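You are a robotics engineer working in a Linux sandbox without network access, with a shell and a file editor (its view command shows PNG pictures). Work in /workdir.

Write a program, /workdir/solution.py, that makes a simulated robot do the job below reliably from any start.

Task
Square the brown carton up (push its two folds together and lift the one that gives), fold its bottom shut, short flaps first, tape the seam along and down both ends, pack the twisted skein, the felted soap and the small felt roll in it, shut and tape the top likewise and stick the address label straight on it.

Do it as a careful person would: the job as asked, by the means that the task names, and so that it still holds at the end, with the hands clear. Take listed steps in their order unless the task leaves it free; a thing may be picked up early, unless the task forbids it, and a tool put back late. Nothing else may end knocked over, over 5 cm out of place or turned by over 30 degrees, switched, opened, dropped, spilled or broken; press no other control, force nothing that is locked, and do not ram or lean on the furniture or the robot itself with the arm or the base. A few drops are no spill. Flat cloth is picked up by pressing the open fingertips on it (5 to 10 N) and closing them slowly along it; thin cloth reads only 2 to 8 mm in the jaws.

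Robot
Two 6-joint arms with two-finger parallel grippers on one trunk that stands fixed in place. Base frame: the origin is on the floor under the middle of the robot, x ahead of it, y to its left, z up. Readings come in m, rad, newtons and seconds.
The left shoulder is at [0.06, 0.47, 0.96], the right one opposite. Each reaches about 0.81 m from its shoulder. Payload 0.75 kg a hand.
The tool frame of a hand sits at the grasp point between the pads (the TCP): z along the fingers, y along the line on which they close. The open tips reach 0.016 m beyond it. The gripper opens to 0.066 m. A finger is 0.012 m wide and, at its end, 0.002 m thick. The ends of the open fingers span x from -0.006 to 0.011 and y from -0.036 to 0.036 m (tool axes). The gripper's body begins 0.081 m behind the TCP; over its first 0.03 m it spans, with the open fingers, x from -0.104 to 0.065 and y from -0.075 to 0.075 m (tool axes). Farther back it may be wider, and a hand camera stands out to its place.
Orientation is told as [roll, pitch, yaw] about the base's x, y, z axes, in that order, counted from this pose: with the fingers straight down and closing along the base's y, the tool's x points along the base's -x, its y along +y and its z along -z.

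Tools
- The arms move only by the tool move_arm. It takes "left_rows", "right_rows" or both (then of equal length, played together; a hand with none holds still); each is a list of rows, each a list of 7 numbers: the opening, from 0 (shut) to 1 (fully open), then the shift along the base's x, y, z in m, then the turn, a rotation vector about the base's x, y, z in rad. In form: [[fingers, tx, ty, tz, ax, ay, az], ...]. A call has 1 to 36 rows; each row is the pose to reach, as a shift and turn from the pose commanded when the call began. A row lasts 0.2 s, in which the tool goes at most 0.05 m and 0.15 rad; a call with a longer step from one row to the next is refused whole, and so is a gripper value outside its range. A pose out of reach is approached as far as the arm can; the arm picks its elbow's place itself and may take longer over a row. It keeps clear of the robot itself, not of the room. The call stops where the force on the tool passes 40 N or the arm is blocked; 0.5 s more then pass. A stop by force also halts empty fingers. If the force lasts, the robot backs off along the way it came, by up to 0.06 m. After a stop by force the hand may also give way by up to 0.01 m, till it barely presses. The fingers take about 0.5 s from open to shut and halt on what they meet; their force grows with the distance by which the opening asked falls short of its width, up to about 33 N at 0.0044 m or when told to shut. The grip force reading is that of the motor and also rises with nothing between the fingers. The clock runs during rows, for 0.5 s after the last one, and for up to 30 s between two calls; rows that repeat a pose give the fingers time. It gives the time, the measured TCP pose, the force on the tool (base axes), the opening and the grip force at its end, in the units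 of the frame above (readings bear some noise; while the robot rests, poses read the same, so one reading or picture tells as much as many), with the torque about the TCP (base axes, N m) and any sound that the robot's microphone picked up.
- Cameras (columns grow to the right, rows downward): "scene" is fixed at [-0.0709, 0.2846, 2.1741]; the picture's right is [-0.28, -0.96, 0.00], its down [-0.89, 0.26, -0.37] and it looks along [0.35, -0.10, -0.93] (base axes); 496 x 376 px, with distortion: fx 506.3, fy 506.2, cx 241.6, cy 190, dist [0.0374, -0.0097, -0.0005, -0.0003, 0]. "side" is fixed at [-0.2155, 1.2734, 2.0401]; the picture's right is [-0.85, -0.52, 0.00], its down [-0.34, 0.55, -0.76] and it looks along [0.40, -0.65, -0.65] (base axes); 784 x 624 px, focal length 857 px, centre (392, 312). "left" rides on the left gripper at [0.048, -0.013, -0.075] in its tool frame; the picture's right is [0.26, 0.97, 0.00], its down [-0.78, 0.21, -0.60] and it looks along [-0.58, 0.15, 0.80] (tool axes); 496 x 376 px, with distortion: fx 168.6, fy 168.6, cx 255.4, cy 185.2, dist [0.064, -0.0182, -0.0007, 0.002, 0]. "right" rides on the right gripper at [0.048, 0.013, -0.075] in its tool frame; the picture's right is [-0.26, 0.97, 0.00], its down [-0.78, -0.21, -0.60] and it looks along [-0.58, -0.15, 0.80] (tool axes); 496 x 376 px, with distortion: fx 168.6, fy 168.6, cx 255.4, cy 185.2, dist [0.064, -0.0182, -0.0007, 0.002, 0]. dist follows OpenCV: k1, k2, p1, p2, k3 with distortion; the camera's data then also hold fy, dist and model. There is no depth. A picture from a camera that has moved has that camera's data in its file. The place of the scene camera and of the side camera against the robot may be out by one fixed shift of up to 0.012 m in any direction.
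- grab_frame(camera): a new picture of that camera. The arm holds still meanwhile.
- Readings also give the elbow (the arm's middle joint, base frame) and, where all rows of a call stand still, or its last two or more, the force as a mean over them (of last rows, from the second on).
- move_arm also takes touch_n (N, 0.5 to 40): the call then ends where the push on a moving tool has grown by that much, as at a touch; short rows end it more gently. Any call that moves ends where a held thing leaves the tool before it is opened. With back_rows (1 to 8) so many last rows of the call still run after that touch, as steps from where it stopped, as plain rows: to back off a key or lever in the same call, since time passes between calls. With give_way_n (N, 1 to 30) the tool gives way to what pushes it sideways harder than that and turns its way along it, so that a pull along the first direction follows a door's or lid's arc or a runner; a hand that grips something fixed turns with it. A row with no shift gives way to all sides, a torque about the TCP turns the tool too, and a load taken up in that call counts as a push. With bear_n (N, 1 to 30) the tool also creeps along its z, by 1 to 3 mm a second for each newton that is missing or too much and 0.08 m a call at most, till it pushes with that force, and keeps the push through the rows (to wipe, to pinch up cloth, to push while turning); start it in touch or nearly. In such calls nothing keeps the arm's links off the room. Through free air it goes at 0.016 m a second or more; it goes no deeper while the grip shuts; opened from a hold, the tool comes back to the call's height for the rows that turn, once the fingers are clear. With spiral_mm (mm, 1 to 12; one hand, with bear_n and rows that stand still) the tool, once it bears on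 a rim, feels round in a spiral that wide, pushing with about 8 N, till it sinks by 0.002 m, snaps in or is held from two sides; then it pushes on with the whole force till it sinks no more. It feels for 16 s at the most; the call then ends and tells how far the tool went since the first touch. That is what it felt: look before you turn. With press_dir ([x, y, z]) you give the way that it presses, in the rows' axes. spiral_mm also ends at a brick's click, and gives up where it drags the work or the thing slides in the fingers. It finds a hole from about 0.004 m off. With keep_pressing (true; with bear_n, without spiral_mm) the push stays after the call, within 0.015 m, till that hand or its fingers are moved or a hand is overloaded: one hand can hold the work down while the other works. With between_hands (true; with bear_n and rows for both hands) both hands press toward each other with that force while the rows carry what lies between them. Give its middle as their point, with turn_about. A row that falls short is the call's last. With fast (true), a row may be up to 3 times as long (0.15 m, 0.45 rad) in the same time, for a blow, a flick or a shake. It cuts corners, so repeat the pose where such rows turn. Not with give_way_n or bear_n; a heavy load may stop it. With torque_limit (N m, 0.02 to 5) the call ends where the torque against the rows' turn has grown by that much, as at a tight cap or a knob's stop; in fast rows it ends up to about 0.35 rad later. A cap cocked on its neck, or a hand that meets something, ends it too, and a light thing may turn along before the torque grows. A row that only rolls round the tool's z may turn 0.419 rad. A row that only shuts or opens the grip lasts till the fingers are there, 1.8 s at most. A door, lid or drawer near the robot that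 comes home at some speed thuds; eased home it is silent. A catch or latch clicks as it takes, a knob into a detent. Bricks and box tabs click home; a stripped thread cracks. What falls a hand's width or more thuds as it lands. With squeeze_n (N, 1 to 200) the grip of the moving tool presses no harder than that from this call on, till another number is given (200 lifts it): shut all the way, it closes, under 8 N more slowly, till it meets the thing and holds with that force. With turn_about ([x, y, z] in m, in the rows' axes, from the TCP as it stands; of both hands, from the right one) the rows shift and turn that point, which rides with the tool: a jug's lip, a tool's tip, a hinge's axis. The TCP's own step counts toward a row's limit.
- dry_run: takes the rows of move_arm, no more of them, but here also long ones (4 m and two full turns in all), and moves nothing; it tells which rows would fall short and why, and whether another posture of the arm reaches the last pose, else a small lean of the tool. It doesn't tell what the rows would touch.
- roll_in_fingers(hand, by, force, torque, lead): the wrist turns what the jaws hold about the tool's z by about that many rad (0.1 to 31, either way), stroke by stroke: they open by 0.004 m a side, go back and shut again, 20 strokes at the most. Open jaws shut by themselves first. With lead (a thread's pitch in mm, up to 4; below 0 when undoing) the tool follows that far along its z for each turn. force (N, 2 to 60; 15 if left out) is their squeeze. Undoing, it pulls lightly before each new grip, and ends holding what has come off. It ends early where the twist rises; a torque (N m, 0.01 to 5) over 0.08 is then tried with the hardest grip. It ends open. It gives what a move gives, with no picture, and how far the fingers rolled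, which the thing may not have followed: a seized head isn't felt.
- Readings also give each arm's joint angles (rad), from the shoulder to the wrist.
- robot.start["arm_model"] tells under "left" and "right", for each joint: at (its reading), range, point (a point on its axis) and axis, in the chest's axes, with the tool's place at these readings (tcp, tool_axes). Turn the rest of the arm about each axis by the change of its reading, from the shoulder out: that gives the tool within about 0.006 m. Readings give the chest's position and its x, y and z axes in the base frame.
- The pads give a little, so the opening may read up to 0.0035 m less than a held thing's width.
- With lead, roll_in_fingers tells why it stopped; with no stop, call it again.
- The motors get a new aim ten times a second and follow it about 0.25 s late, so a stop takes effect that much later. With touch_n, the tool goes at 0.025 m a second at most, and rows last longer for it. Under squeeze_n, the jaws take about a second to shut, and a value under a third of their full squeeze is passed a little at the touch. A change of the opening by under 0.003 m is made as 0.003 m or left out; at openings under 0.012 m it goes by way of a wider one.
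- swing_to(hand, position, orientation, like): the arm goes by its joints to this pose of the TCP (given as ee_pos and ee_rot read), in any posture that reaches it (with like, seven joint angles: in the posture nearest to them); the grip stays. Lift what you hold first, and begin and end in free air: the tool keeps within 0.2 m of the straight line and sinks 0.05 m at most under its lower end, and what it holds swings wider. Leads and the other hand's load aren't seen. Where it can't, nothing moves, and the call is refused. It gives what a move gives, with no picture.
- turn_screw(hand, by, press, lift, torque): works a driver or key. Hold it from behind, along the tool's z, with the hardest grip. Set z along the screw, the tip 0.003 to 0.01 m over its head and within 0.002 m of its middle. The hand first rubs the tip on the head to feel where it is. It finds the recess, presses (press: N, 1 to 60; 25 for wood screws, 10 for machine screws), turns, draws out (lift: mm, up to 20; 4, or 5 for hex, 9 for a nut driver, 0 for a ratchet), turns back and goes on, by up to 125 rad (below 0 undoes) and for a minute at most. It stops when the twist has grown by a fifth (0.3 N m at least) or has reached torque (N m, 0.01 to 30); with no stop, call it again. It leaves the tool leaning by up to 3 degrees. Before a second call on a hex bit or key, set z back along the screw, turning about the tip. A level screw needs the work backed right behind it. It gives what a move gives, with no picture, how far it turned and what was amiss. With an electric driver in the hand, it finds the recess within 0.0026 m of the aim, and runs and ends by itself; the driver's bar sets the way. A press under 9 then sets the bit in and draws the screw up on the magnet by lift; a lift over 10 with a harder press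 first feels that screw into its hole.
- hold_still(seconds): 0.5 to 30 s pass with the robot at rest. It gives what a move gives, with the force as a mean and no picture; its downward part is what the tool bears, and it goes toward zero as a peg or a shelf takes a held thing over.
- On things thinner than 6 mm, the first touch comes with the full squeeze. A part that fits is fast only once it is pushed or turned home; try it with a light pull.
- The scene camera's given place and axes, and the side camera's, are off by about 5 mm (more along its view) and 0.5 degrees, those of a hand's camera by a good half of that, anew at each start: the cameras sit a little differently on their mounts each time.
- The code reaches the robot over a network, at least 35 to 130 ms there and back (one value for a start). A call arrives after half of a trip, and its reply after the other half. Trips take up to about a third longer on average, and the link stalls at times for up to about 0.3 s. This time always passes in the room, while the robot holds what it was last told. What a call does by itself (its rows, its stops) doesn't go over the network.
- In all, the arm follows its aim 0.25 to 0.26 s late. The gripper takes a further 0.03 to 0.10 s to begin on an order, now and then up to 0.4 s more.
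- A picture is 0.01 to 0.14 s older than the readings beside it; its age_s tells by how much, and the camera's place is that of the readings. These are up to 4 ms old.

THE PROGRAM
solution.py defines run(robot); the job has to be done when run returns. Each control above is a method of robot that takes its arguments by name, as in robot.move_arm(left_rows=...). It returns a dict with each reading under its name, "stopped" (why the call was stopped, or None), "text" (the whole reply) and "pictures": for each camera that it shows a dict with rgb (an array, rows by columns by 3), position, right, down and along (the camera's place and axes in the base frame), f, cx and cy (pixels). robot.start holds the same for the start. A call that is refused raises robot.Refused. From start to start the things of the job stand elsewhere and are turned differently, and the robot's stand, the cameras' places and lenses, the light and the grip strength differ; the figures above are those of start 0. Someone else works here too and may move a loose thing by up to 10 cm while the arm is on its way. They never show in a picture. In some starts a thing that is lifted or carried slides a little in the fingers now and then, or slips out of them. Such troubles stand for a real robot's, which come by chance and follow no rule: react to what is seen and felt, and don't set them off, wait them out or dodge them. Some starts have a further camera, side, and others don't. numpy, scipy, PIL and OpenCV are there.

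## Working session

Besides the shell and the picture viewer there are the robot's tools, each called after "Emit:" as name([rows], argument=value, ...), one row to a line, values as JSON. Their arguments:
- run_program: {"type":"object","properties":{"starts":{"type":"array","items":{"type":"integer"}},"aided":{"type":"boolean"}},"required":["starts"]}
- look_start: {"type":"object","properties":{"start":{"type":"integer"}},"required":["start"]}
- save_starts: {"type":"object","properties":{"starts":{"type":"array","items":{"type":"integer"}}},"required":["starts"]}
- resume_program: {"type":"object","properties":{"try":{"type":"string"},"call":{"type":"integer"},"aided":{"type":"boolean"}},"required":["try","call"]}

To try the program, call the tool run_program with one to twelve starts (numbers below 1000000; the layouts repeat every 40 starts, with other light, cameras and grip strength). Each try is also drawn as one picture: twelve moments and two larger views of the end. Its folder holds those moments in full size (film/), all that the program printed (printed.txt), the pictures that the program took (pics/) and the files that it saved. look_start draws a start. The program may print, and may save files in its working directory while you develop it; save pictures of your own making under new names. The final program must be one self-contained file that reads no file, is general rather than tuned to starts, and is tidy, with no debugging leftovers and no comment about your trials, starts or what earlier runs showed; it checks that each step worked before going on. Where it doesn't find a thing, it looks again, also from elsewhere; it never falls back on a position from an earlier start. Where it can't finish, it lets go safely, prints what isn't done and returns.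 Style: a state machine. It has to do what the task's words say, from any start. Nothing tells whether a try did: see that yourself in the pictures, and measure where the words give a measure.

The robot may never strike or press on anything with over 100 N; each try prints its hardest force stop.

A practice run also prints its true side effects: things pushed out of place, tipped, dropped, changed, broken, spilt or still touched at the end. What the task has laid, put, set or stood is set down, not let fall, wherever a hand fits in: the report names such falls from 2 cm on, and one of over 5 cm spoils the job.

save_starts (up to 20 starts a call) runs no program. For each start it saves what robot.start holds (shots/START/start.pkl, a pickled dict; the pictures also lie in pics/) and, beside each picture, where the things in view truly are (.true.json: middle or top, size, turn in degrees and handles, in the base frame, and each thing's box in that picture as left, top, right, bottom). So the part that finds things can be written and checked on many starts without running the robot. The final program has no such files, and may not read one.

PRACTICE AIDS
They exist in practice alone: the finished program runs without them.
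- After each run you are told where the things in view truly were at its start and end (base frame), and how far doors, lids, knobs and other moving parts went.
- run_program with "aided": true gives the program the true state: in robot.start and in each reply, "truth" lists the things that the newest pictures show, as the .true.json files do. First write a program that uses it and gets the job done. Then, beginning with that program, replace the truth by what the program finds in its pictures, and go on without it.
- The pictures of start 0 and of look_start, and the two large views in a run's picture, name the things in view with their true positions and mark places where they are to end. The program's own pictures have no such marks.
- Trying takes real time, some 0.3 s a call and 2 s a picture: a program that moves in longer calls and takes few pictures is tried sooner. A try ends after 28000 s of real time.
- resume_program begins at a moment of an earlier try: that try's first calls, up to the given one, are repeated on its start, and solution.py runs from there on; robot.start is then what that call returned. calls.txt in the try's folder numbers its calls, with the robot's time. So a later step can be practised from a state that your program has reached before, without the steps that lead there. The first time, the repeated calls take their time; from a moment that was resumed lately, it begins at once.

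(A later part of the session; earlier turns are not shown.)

```bash
cd /workdir; grep -l "take_gun(b)\|nominal(b" runs/0[0-4]*/solution.py | while read f; do d=$(dirname $f); echo $d $(ls $d/pics | grep -c png) $(ls $d/pics | grep "right.*png" | tr '\n' ' '); done; cat dev/mont.py; cat dev/off.py
```

```text
runs/025_start2 21 000_right.png 019_right.png 036_right.png
runs/026_start2 20 000_right.png
runs/027_start2 20 000_right.png
runs/028_start2 23 000_right.png
runs/042_start2 11
runs/043_start2 18
runs/044_start2 21
runs/045_start2 11
runs/046_start2 5 186_right.png
runs/047_start2 20 193_right.png 219_right.png
runs/048_start2 18
runs/049_start2 22
import sys
from PIL import Image, ImageDraw
def mont(out, files, cols=2, scale=1.0, rot=False, crop=None):
    ims=[]
    for f in files:
        im=Image.open(f).convert('RGB')
        if crop: im=im.crop(crop)
        if rot: im=im.rotate(180)
        im=im.resize((int(im.width*scale),int(im.height*scale)),Image.LANCZOS)
        ImageDraw.Draw(im).text((3,3),f.split('/')[-1],fill=(255,0,0))
        ims.append(im)
    w=max(i.width for i in ims); h=max(i.height for i in ims)
    W=Image.new('RGB',(w*cols,h*((len(ims)+cols-1)//cols)))
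    for i,im in enumerate(ims): W.paste(im,((i%cols)*w,(i//cols)*h))
    W.save(out)
if __name__=='__main__':
    import argparse
    a=argparse.ArgumentParser(); a.add_argument('files',nargs='+'); a.add_argument('-o',default='/workdir/tmp/a.png'); a.add_argument('-c',type=int,default=2); a.add_argument('-s',type=float,default=1.0); a.add_argument('-r',action='store_true'); a.add_argument('-k',default=None)
    n=a.parse_args(); mont(n.o,n.files,n.c,n.s,n.r,tuple(map(int,n.k.split(','))) if n.k else None)
import sys, pickle, time, glob
sys.path.insert(0, '/workdir/dev')
exec(open('/workdir/dev/src/a_base.py').read()); exec(open('/workdir/dev/src/b_eyes.py').read())
import lay
from PIL import Image
np.set_printoptions(precision=1, suppress=True, linewidth=200)
class Fake:
    def __init__(self, start): self.start = start
def survey(s):
    start, log = pickle.load(open(f'/workdir/runs/060_start{s}/survey.pkl', 'rb'))
    h = Hands(Fake(start)); e = Eyes(h); views = []
    for cam, r in log:
        a = {'left': h.L, 'right': h.R}.get(cam)
        if a:
            a.read(start); p0, R0, _ = a.raw; c0 = start['pictures'][cam]; c = r['pictures'][cam]
            A = lambda c: np.column_stack([c[k] for k in ("right", "down", "along")])
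            R = Rotation.from_matrix(A(c) @ A(c0).T @ R0).as_matrix(); p = c['position'] - R @ R0.T @ (c0['position'] - p0)
            a.raw = p, R, max(a.postures(p, R)[0], key=lambda q: q[4])
        views.append(View(r['pictures'][cam], cam, {'left': h.L, 'right': h.R}.get(cam)))
    truth = {t['name']: t for _, r in log for t in r['truth']}
    return h, e, views, {**lay.things(s), **truth}
def calibrated(s):
    h, e, views, T = survey(s)
    h.L.offset, h.L.shift, h.R.offset, h.R.shift, e.mounts = pickle.load(open(f'/workdir/tmp/cal{s}.pkl', 'rb'))
    for v in views: v.place(e.mounts[v.camera])
    e.balance(views, (*T['brown carton']['centre'][:2], T['brown carton']['yaw']))
    return h, e, views, T
```

```bash
cd /workdir; python3 dev/mont.py -r -s 1.3 -c 2 runs/046_start2/pics/186_right.png runs/047_start2/pics/193_right.png runs/047_start2/pics/219_right.png $(ls runs/047_start2/pics/*left.png | tail -1)
```

```text
(no output)
```

View /workdir/tmp/a.png

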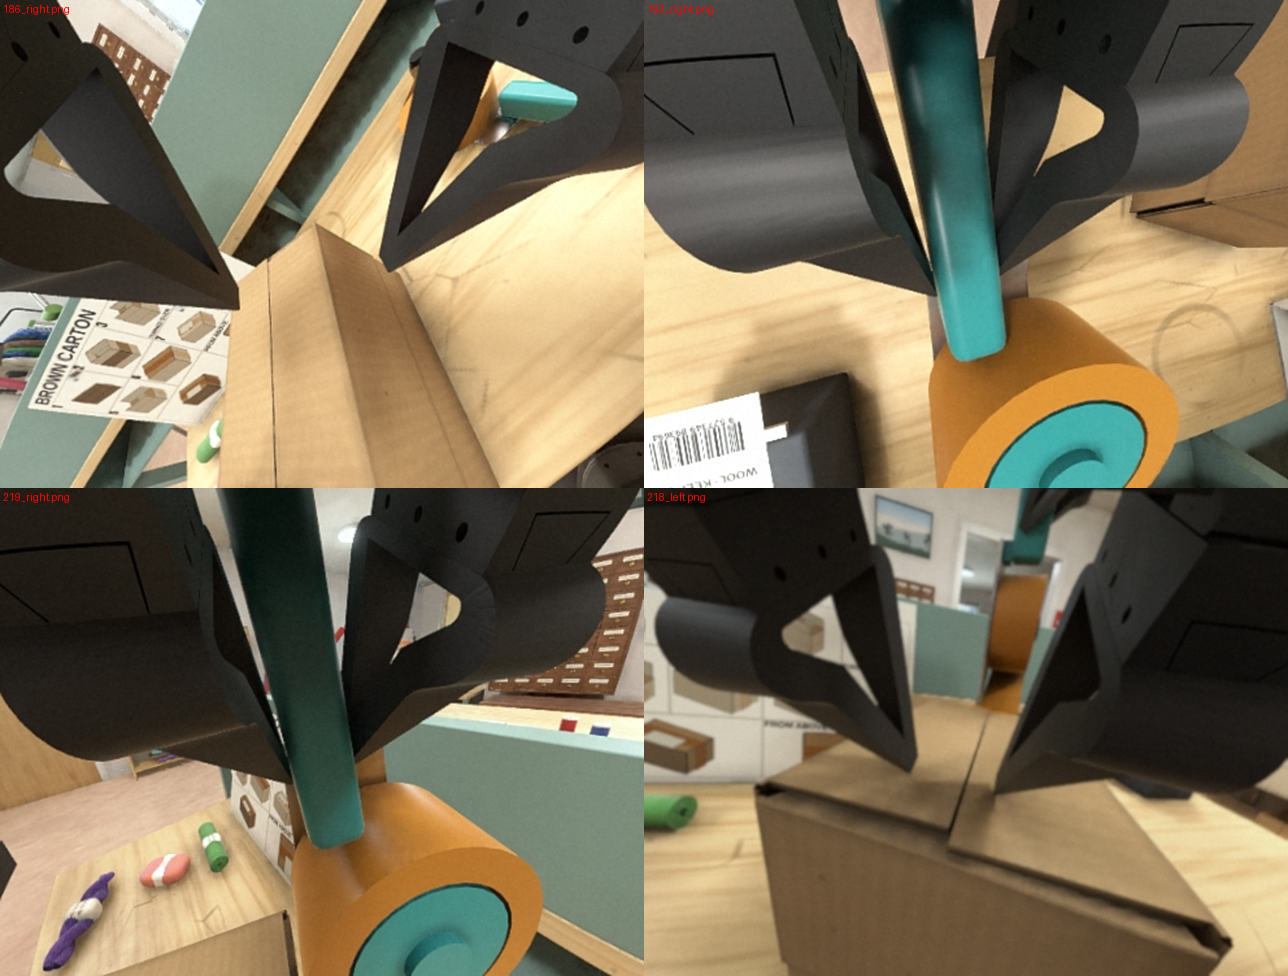

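```bash
cd /workdir; for r in 047 048 049; do echo == $r; cut -c1-190 runs/${r}_start2/printed.txt | grep -v "^ *joints\|^q" | head -48; done
```

```text
== 047
[0.3695 0.0173 0.74  ] 155.0 -117.8
   G [0.481, -0.309, 0.769] -6.0 0 [0.74, 0.798] [[0.386, -0.316, 0.769]] | in hand [-214. -242.   54.] [-130. -274.   22.] ['teal tape gun']
   q [ 1.22  0.24  1.82 -0.66  0.72  1.18] [ 0.56  0.06  2.24 -0.86  0.49 -1.77]
   lifted roller [ 0.616 -0.353  0.832] off(uvw) [  2.  18. -50.] rot [-3. 17.  3.] yaw -2.0 tilt 18 z [0.795, 0.951] F [ 0.  1. -9.] w 0.0217 []
   q [ 1.22  0.24  1.82 -0.66  0.72  1.18] [ 0.46  0.08  1.53  0.45  1.05 -0.72]
   beside roller [ 0.423 -0.18   0.881] off(uvw) [  6. -11.  -7.] rot [-0.  1.  1.] yaw -27.0 tilt 90 z [0.869, 1.178] F [-8. -3. -7.] w 0.0217 []
   near wall roller [ 0.483 -0.07   0.868] off(uvw) [-1.  0. -1.] rot [-0.  0.  0.] yaw 11.0 tilt 90 z [0.856, 1.164] F [-10.  -8.  -9.] w 0.0217 []
   near wall roller [ 0.482 -0.034  0.862] off(uvw) [-1. -3. -1.] rot [ 0. -0. -1.] yaw 71.0 tilt 91 z [0.849, 1.157] F [-11.  -8.  -8.] w 0.0217 []
   q [ 1.22  0.24  1.82 -0.66  0.72  1.18] [ 0.65  0.59  0.83  0.32  1.16 -0.43]
   pressed -4.0 roller [ 0.48  -0.033  0.851] off(uvw) [ 0.  2. -1.] rot [-0.  0.  1.] yaw -28.0 tilt 90 z [0.839, 1.149] F [16. 10.  0.] w 0.0217 []
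   T ([0.403, 0.081, 0.861], 155.0, 90) bbf=91 btf=1 bw=93 fbf=90 lbf=94 lw=87 rbf=104 rtf=0 rw=87 
   -0.035 -1.4 roller [ 0.48  -0.032  0.877] off(uvw) [ 0.  2. -1.] rot [-0.  0.  1.] yaw -7.0 tilt 91 z [0.865, 1.176] F [-8. -9. -9.] w 0.0217 []
   T ([0.403, 0.081, 0.861], 155.0, 90) bbf=91 btf=1 bw=93 fbf=90 lbf=94 lw=87 rbf=104 rtf=0 rw=87 
   -0.015 -1.3 roller [ 0.479 -0.032  0.901] off(uvw) [-1.  1.  1.] rot [ 0. -0.  0.] yaw 1.0 tilt 91 z [0.887, 1.198] F [-10. -11. -10.] w 0.0217 []
   T ([0.403, 0.081, 0.861], 155.0, 90) bbf=91 btf=1 bw=93 fbf=90 lbf=94 lw=87 rbf=104 rtf=0 rw=87 
  TEXT heard: rip
   edge roller [ 0.476 -0.039  0.907] off(uvw) [-0.  2. -0.] rot [-0.  0.  0.] yaw -72.0 tilt 89 z [0.894, 1.205] F [12.  9.  2.] w 0.0217 []
   T ([0.403, 0.081, 0.861], 155.0, 90) bbf=91 btf=1 bw=93 fbf=90 lbf=94 lw=87 rbf=104 rtf=0 rw=87 
  TEXT heard: rip
   top -6.5 roller [ 0.474 -0.045  0.901] off(uvw) [ 1. 12. -2.] rot [-0.  1.  3.] yaw -42.0 tilt 88 z [0.886, 1.207] F [19. 10.  3.] w 0.0219 []
   T ([0.403, 0.081, 0.861], 155.0, 90) bbf=91 btf=1 bw=93 fbf=90 lbf=94 lw=87 rbf=104 rtf=0 rw=87 
== 048
    s,n,z [-120.   -7.  -14.] psi -91 box [0.37  0.017] 155.0 [91, 90] off [ 9.  9. -7.] F [-10. -11. -12.]
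   a s,n,z [-120.   -1.   -1.] psi -90 box [0.37  0.017] 155.0 [91, 90] off [ 1.  0. -1.] F [-8. -8. -9.]
  REACH right short by 0.006 going to [ 0.502 -0.05   1.125] q [ 0.66  0.69  0.43  0.32  1.47 -0.39]
   b s,n,z [-115.    1.    4.] psi -90 box [0.37  0.017] 155.0 [91, 90] off [ 1.  0. -1.] F [10.  5. -2.]
  TEXT heard: rip
   c s,n,z [-115.    4.    2.] psi -90 box [0.37  0.017] 155.0 [91, 90] off [ 1. -2. -2.] F [9. 3. 1.]
  TEXT heard: rip
   d s,n,z [-119.   14.  -19.] psi -95 box [0.37  0.017] 155.0 [91, 90] off [ 3. 13. -1.] F [20.  9.  2.]
   mid s,n,z [-119.   16.  -17.] psi -102 box [0.365 0.013] 154.0 [91, 90] off [ 2. 23.  5.] F [19.  4. -0.]
  TEXT heard: rip
   left off s,n,z [-122.   30.  -15.] psi -90 box [0.312 0.107] 134.0 [67, 56] off [ -3. -26.   3.] F [10.  9. -1.]
  STOP stopped in row 2 (left hand): the force on the tool passed its limit at 46 N (the readings are from after the stop); the commanded pose is now the measured one
   steady s,n,z [-124.   64.   -4.] psi -103 box [0.383 0.084] 108.0 [53, 90] off [-13. -30.  53.] F [ 4.  2. -1.]
   0.02 s,n,z [-97. 113. -10.] psi -110 box [0.381 0.084] 107.0 [53, 90] off [-21. -30.  70.] F [ 9. 12.  0.]
   0.05 s,n,z [-59.  98. -23.] psi -117 box [0.384 0.085] 108.0 [53, 90] off [-9. -1. 27.] F [ 3.  9. -1.]
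   0.08 s,n,z [-20.  96. -27.] psi -124 box [0.384 0.085] 108.0 [53, 90] off [-7. -5. -0.] F [ 0.  0. -1.]
   0.1 s,n,z [-13. 103. -23.] psi -141 box [0.384 0.085] 108.0 [53, 90] off [-3.  6. -1.] F [ 1. -7. -4.]
   e s,n,z [  5. 118. -25.] psi -145 box [0.384 0.085] 108.0 [53, 90] off [-1. -0. -0.] F [ 2. -8. -3.]
   f s,n,z [ -6. 105. -42.] psi -151 box [0.384 0.085] 108.0 [53, 90] off [-1.  0. -0.] F [ 1. -2. -3.]
   -0.035 s,n,z [ -3. 106. -62.] psi -151 box [0.384 0.085] 108.0 [53, 90] off [-1. -2.  1.] F [-0.  0.  0.]
   -0.055 s,n,z [ -3. 106. -82.] psi -151 box [0.384 0.085] 108.0 [53, 90] off [-2. -2.  1.] F [-1.  1. -1.]
   q [ 0.54  0.57  1.33  0.87  1.23 -0.18] [ 1.68  0.64  1.57 -1.69  0.9   0.9 ]
== 049
    s,n,z [-124.   -6.  -52.] psi -89 box [0.37  0.017] 155.0 [91, 90] off [ 9.  7. -8.] F [-11.  -8. -10.]
   pressed s,n,z [-121.   -3.  -67.] psi -96 box [0.37  0.017] 155.0 [91, 90] off [-1.  1. -1.] F [15. 10. -1.]
   -30 s,n,z [-121.   -3.  -42.] psi -100 box [0.37  0.017] 155.0 [91, 90] off [-3.  2. -2.] F [ 4.  0. -8.]
   -10 s,n,z [-122.   -2.  -23.] psi -109 box [0.37  0.017] 155.0 [91, 90] off [-1.  1. -1.] F [ 7.  4. -5.]
   a s,n,z [-121.   -3.   -7.] psi -114 box [0.37  0.017] 155.0 [91, 90] off [-4.  0. -2.] F [12. 11.  0.]
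   b s,n,z [-113.   -5.    8.] psi -118 box [0.37  0.017] 155.0 [91, 90] off [-5.  1. -3.] F [ 8.  8. -2.]
   c s,n,z [-95.  -8.  10.] psi -119 box [0.37  0.017] 155.0 [91, 90] off [-6. -0. -5.] F [ 7. 12.  1.]
  TEXT heard: rip
   d s,n,z [-78.  -2.  11.] psi -121 box [0.37  0.017] 155.0 [91, 90] off [-6.  2. -3.] F [6. 9. 5.]
  TEXT heard: rip
   mid s,n,z [-51.  -4.  11.] psi -113 box [0.37  0.017] 155.0 [91, 90] off [ 2.  1. -2.] F [-1. -4.  4.]
   left off s,n,z [-47.  14.  10.] psi -112 box [0.373 0.037] 149.0 [91, 90] off [0. 0. 4.] F [-4. -8.  2.]
   steady s,n,z [-43.  13.  11.] psi -112 box [0.375 0.027] 149.0 [91, 90] off [0. 1. 9.] F [-4. -6.  2.]
   0.0 s,n,z [-12.  17.  11.] psi -112 box [0.375 0.027] 149.0 [91, 90] off [-1. -1.  9.] F [-2. -8.  0.]
   0.03 s,n,z [17. 13. 10.] psi -116 box [0.375 0.027] 149.0 [91, 90] off [-2. -1. -0.] F [2. 8. 8.]
   0.06 s,n,z [51. 14. 11.] psi -126 box [0.375 0.026] 149.0 [91, 90] off [-3.  1. -2.] F [-1. -9. -0.]
  TEXT heard: snap
   0.08 s,n,z [69. 16. 10.] psi -137 box [0.375 0.026] 149.0 [91, 90] off [-1.  2. -2.] F [ -0. -10.  -1.]
   0.1 s,n,z [92. 21. 11.] psi -152 box [0.375 0.026] 149.0 [91, 90] off [-3.  4. -0.] F [  3. -11.  -1.]
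   e s,n,z [126.  27. -10.] psi -152 box [0.375 0.026] 149.0 [91, 90] off [-0. -5.  3.] F [  3. -16.  -6.]
   f s,n,z [125.  20. -31.] psi -156 box [0.374 0.026] 149.0 [91, 90] off [-2. -6. -1.] F [-4.  3. -2.]
   -0.035 s,n,z [124.  18. -48.] psi -157 box [0.374 0.026] 149.0 [91, 90] off [-0. -2. -2.] F [-3.  4. -2.]
   -0.055 s,n,z [125.  19. -69.] psi -157 box [0.374 0.026] 149.0 [91, 90] off [-1. -3. -2.] F [-4.  3. -2.]
   q [ 0.58  0.64  1.37  0.86  1.18 -0.22] [ 1.8   1.02  0.76 -1.27  1.52  0.47]
```

```bash
cd /workdir; for r in 050 051 052 053; do echo == $r; cut -c1-150 runs/${r}_start*/printed.txt | grep -v "^ *q \[" | head -60; done; for f in e31 e32; do echo "--- $f"; cat dev/$f.py; done
```

```text
== 050
    s,n,z [-124.   -6.  -52.] psi -89 box [0.37  0.017] 155.0 [91, 90] off [ 9.  7. -8.] F [-11.  -8. -10.]
   pressed -5.6 s,n,z [-122.   -5.  -64.] psi -97 box [0.37  0.017] 155.0 [91, 90] off [ 1.  7. -1.] F [17. 10. -0.]
   -30 -4.8 s,n,z [-121.   -4.  -45.] psi -98 box [0.37  0.017] 155.0 [91, 90] off [ 0.  7. -1.] F [ 6. -1. -8.]
  TEXT heard: rip
   -10 -5.5 s,n,z [-122.   -3.  -23.] psi -102 box [0.37  0.017] 155.0 [91, 90] off [-0.  2.  0.] F [ 9.  2. -6.]
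  TEXT heard: rip, rip
   a -4.8 s,n,z [-114.   -9.    3.] psi -110 box [0.37  0.017] 155.0 [91, 90] off [-3.  1. -2.] F [10.  5.  2.]
   b s,n,z [-91. -13.  10.] psi -113 box [0.37  0.017] 155.0 [91, 90] off [-5. -1. -3.] F [10. 14.  2.]
   c s,n,z [-93.  -6.  11.] psi -115 box [0.37  0.017] 155.0 [91, 90] off [-6. -1. -3.] F [ 3.  5. -2.]
  TEXT heard: rip
   d s,n,z [-75.  -2.  10.] psi -116 box [0.37  0.017] 155.0 [91, 90] off [-7. -2. -5.] F [3. 4. 4.]
  TEXT heard: rip
   mid s,n,z [-48.   0.  11.] psi -112 box [0.37  0.017] 155.0 [91, 90] off [-0.  0.  1.] F [-2. -6.  2.]
   left off s,n,z [-47.   3.  11.] psi -112 box [0.371 0.02 ] 155.0 [91, 90] off [ 1.  1. -0.] F [-3. -7.  3.]
  TEXT heard: rip
   steady s,n,z [-34.  -1.  11.] psi -112 box [0.378 0.01 ] 154.0 [91, 90] off [0. 0. 2.] F [-2. -6.  4.]
  TEXT heard: rip
   0.0 s,n,z [-16.   0.  11.] psi -112 box [0.378 0.01 ] 154.0 [91, 90] off [1. 1. 0.] F [4. 8. 8.]
  TEXT heard: rip
   0.03 s,n,z [13. -0. 11.] psi -117 box [0.378 0.009] 154.0 [91, 90] off [-3.  0.  0.] F [-0. -5.  4.]
  TEXT heard: rip
   0.06 s,n,z [45. -1. 11.] psi -127 box [0.377 0.009] 154.0 [91, 90] off [-2.  1. -1.] F [-0. -8.  1.]
  TEXT heard: rip
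   0.08 s,n,z [66. -3. 11.] psi -137 box [0.377 0.009] 154.0 [91, 90] off [-2.  2. -2.] F [  2. -10.  -0.]
  TEXT heard: rip
   0.1 s,n,z [90.  1. 10.] psi -152 box [0.377 0.009] 154.0 [91, 90] off [-2.  3.  0.] F [  1. -12.   0.]
   e s,n,z [127.   1. -12.] psi -151 box [0.377 0.009] 154.0 [91, 90] off [-1. -7.  0.] F [ 2. -6. -4.]
  TEXT heard: rip
   f 5.0 s,n,z [121.  -2. -24.] psi -155 box [0.378 0.009] 154.0 [91, 90] off [-2. -8.  1.] F [-5.  0. -1.]
   -0.025 7.6 s,n,z [121.  -3. -40.] psi -157 box [0.381 0.008] 155.0 [91, 90] off [-1. -2. -0.] F [-7.  5. -1.]
  TEXT heard: rip
   -0.045 3.7 s,n,z [122.  -4. -58.] psi -157 box [0.381 0.008] 155.0 [91, 90] off [-2. -3. -0.] F [-4. -2. -1.]
== 051
    s,n,z [122.  -5. -58.] psi -157 box [0.381 0.008] 155.0 [91, 90] off [-10.  -0. -13.] F [-4. -3. -3.]
   lower 11.5 s,n,z [122.  -1. -91.] psi -158 box [0.383 0.009] 156.0 [91, 90] off [-1. -1. -3.] F [-9. 18. -8.]
   -150 9.5 s,n,z [122.  -4. -81.] psi -150 box [0.383 0.009] 156.0 [91, 90] off [-0. -5. -5.] F [-7. 16. -8.]
   -143 7.7 s,n,z [123.  -2. -82.] psi -143 box [0.383 0.009] 156.0 [91, 90] off [ 1. -8. -4.] F [-6. 12. -6.]
   -136 8.1 s,n,z [123.  -4. -81.] psi -136 box [0.383 0.009] 156.0 [91, 90] off [ 1. -8. -5.] F [-5. 16. -4.]
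   -128 9.1 s,n,z [128.  -5. -76.] psi -129 box [0.383 0.009] 156.0 [91, 90] off [ 3. -7. -5.] F [-6. 15. -2.]
   away 0.01 -0.7 s,n,z [132.  -3. -73.] psi -129 box [0.383 0.009] 156.0 [91, 90] off [ 2. -9. -6.] F [-0. -5. -4.]
   away 0.03 -3.9 s,n,z [154.  -1. -73.] psi -129 box [0.383 0.009] 156.0 [91, 90] off [ 3. -8. -3.] F [  2. -12.  -5.]
  REACH right short by 0.004 going to [0.174 0.101 1.145] q [ 1.6   0.69  0.43 -0.7   1.6   0.12]
  TEXT heard: snap
   up s,n,z [157.   4.  43.] psi -122 box [0.383 0.009] 156.0 [91, 90] off [ 7. -5.  1.] F [  1. -14. -10.]
  STOP stopped in row 4 (right hand): the force on the tool passed its limit at 46 N (the readings are from after the stop); the commanded pose is now
   T ([0.415, 0.073, 0.861], 156.0, 90) bbf=91 bw=93 fbf=90 lbf=94 ltf=-0 lw=87 rbf=104 rtf=0 rw=87 
  REACH left short by 0.016 going to [ 0.57  -0.036  0.975] q [0.78 0.95 0.53 0.   0.88 3.05]
   T ([0.404, 0.074, 0.861], 159.0, 90) bbf=91 bw=93 fbf=90 ftf=-0 lbf=94 lw=87 rbf=104 rtf=0 rw=87 
== 052
    s,n,z [157.   4.  43.] psi -122 box [0.383 0.009] 156.0 [91, 90] off [ -3.  -5. -12.] F [  0. -14. -11.]
   over home s,n,z [-375.  231.   13.] psi -181 box [0.379 0.013] 156.0 [91, 90] off [ 6. 22.  9.] F [-0.  1. -1.]
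[276s] gun down r: tip [ 0.433 -0.339  0.76 ] e [ 0. -2. -0.] r [ 0. -0. -1.] F [-5. -3.  3.] w 0.0218
   G [0.476, -0.309, 0.77] -1.0 1 [0.738, 0.802] [[0.382, -0.324, 0.771]] | in hand [ 38. -35.  30.] [-37.  -9. -23.] ['teal tape gun']
   G [0.476, -0.31, 0.769] -1.0 0 [0.74, 0.798] [[0.382, -0.325, 0.769]] | in hand [-30. -32. 126.] [-105.   -8.   73.] ['teal tape gun']
[0.3787 0.0126 0.74  ] 156.0
[284s] beside l: tip [0.421 0.105 0.842] e [ 0. -1.  2.] r [ 0. -0. -0.] F [ 2. -1.  3.] w 0.066 r: tip [ 0.338 -0.08   0.841] e [1. 0. 1.] r [ 0. -0.
[286s] squeezed -13.9 22.0 l: tip [0.414 0.087 0.838] e [ 6.  8. -2.] r [0. 0. 2.] F [-1. 19.  2.] w 0.066 r: tip [ 0.352 -0.058  0.836] e [ 2. -5. -4
   T ([0.414, 0.085, 0.861], 158.0, 90) bbf=91 btf=0 bw=93 fbf=90 ftf=0 lbf=94 lw=87 rbf=104 rtf=0 rw=87 
[288s] lifted l: tip [0.413 0.087 0.902] e [ 5.  9. -7.] r [1. 1. 1.] F [ 6. 12. -4.] w 0.066 r: tip [ 0.353 -0.056  0.907] e [ 4. -2. -3.] r [ 0.  2.
   T ([0.415, 0.084, 0.861], 158.0, 89) bbf=91 btf=0 bw=93 fbf=90 ftf=0 lbf=94 lw=87 rbf=104 rtf=0 rw=87 
[291s] 60 -17.3 29.0 l: tip [0.422 0.079 0.935] e [13.  1. 25.] r [-5. -4.  2.] F [18.  4. 17.] w 0.0648 r: tip [ 0.368 -0.053  0.942] e [18. -0. 31.]
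   T ([0.415, 0.087, 0.861], 154.0, 90) bbf=91 btf=-1 bw=93 fbf=90 ftf=2 lbf=94 lw=87 rbf=104 rtf=0 rw=87 
[295s] 120 -17.8 4.7 l: tip [0.418 0.086 0.908] e [ 9.  8. -2.] r [ 0. -2.  1.] F [15.  9. -4.] w 0.0657 r: tip [ 0.342 -0.046  0.915] e [-8.  7.  4.]
   T ([0.392, 0.096, 0.861], 145.0, 90) bbf=91 btf=0 bw=93 fbf=90 ftf=-0 lbf=93 lw=87 rbf=104 rtf=0 rw=87 
[298s] 180 -12.8 -24.0 l: tip [0.414 0.084 0.909] e [ 4.  6. -1.] r [ -4. -11.  -1.] F [ 2. 16.  1.] w 0.0656 r: tip [ 0.334 -0.044  0.907] e [-17.  1
   T ([0.376, 0.099, 0.875], 145.0, 94) bbf=91 btf=1 bw=93 fbf=90 ftf=-0 lbf=93 rbf=104 rtf=0 rw=87 
  STOP stopped in row 7 (right hand): the force on the tool passed its limit at 40 N (the readings are from after the stop); the commanded pose is now
[300s] down l: tip [0.426 0.1   0.839] e [0. 0. 0.] r [0. 0. 0.] F [-2.  0. -3.] w 0.066 r: tip [ 0.342 -0.027  0.902] e [0. 0. 0.] r [0. 0. 0.] F [-0
   T ([0.38, 0.116, 0.861], 144.0, 90) bbf=91 btf=-1 bw=93 fbf=90 ftf=0 lbf=93 rbf=104 rtf=0 rw=87 
  STOP stopped in row 8 (right hand): the force on the tool passed its limit at 40 N (the readings are from after the stop); the commanded pose is now
   T ([0.384, 0.123, 0.861], 145.0, 90) bbf=91 btf=-3 bw=93 fbf=90 ftf=2 lbf=93 rbf=104 rtf=0 rw=87 
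== 053
[289s] flat: -15.2 12.3 z 0.891 l: tip [0.41  0.083 0.896] e [ 1.  3. -4.] r [ 0. -0.  0.] F [13.  7. -6.] w 0.066 r: tip [ 0.352 -0.052  0.901] e [3.
    later (array([0.415, 0.083, 0.891]), 156.0, 88)
[302s] lean30: -13.4 16.2 z 0.861 l: tip [0.417 0.089 0.892] e [ 4.  4. -3.] r [1. 1. 1.] F [ 6. 12. -5.] w 0.066 r: tip [ 0.355 -0.051  0.892] e [ 1.
    later (array([0.418, 0.088, 0.861]), 157.0, 90)
[315s] lean30 shut: -11.0 1.7 z 0.861 l: tip [0.42  0.091 0.891] e [ 5.  0. -4.] r [ 0. -0.  0.] F [ 6.  8. -4.] w 0.0 r: tip [ 0.348 -0.037  0.894] e
    later (array([0.438, 0.077, 0.861]), 143.0, 90)
  STOP stopped in row 9 (left hand): the arm was blocked (hand on something outside); the commanded pose is now the measured one
  STOP stopped in row 9 (left hand): the arm was blocked (hand on something outside); the commanded pose is now the measured one
[330s] lean30 20N: -0.3 7.8 z 0.861 l: tip [0.442 0.085 0.896] e [0. 0. 0.] r [0. 0. 0.] F [-1.  1.  2.] w 0.0659 r: tip [ 0.352 -0.034  0.898] e [0. 
    later (array([0.444, 0.086, 0.861]), 144.0, 90)
  STOP stopped in row 9 (left hand): the arm was blocked (hand on something outside); the commanded pose is now the measured one
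[343s] corner V: -10.4 0.4 z 0.904 l: tip [0.379 0.118 0.902] e [ 14. -10.   7.] r [-1. -1. -4.] F [ 4. 11. -2.] w 0.0659 r: tip [0.296 0.007 0.865] e
    later (array([0.429, 0.1  , 0.904]), 162.0, 102)
[356s] top V: -1.0 -2.3 z 0.861 l: tip [0.434 0.1   0.897] e [ 17.  15. -33.] r [10.  6. 34.] F [-5.  6.  1.] w 0.066 r: tip [ 0.335 -0.037  0.86 ] e 
    later (array([0.462, 0.094, 0.861]), 147.0, 90)
--- e31
def run(robot):
    b = Hands(robot); b.L.grip = 1; b.R.grip = 0; b.R.push = 3.5 * Z
    c, ya, yb = frame(b)
    s = heading(ya); n = heading(ya + 90); top = c + 0.1745 * Z
    h = nominal(b, 52); h.fix()
    b.go(L=(b.L.p + 0.05 * Z,), step=0.01, free="L"); b.go(L=(b.L.p + 0.03 * Z - 0.06 * n,), free="L")
    b.travel(R=h.at(top + 0.13 * s + 0.15 * n + 0.0 * Z, s, -110)); b.joints()
    put_gun(b, h, vec(0.481, -0.309, 0.769), -6)
    c, ya, yb = frame(b); print(c, ya)
    flip(b, c, ya)
    b.dump()
--- e32
def run(robot):
    b = Hands(robot); b.L.grip = 1; b.R.grip = 1
    def trial(beta, roll, grip, force, z0=0.115):
        c, ya, yb = frame(b); e = heading(ya + 90); s = heading(ya)
        def hands(z, gap, f):
            out = {}
            for key, k in (("L", 1), ("R", -1)):
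                R = lean(azimuth(k * e), 90 - beta, roll * k)
                out[key] = tip_at(c + z * Z - k * (0.0735 + gap) * e, R, grip, k * f * e)
            return out
        b.travel(**hands(z0 + 0.02, 0.04, 0))
        b.go(**hands(z0, 0.003, 0), step=0.01); b.go(**hands(z0, 0, force), step=0.01)
        b.go(**hands(z0 + 0.035, 0, force), step=0.01); p = b.pose()
        print(f"beta {beta} roll {roll} grip {grip}: {tang(b.L, e):.1f} {tang(b.R, e):.1f} z {p[0][2]} yaw {ya} -> {p[1]} tilt {p[2]}", b.L.q.round(1), b.R.q.round(1))
        b.go(**hands(z0, 0, force), step=0.01); b.go(**hands(z0, 0, 0)); b.go(**hands(z0, 0.04, 0), free="LR")
    for beta, roll, grip in ((5, 0, 0), (12, 0, 1), (19, 0, 1), (12, 60, 0), (12, 90, 0), (20, 90, 0), (12, 90, 1), (20, 90, 1), (30, 90, 1), (14, 130, 0), (22, 140, 1)):
        trial(beta, roll, grip, 10)
    b.dump()
```

```bash
cd /workdir; ls runs/051_start2/pics | grep png | tr '\n' ' '; ls runs/052_start2/pics | grep png | tr '\n' ' '; python3 dev/mont.py -r -s 1.2 -c 2 $(ls runs/051_start2/pics/*left.png | tail -2); cp tmp/a.png tmp/b.png; python3 dev/mont.py -s 2.5 -c 3 -k 330,200,560,420 $(ls runs/051_start2/pics/*side.png | tail -12 | sed -n '1p;5p;7p;8p;9p;12p')
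```

```text
250_side.png 251_side.png 253_side.png 255_side.png 257_side.png 259_side.png 261_side.png 263_side.png 266_side.png 268_side.png 271_side.png 273_left.png 274_scene.png 277_left.png 278_side.png 270_side.png 271_side.png 276_side.png 280_side.png 283_side.png 284_side.png 288_side.png 291_side.png 293_side.png 295_side.png 297_side.png 299_side.png 301_side.png 
```

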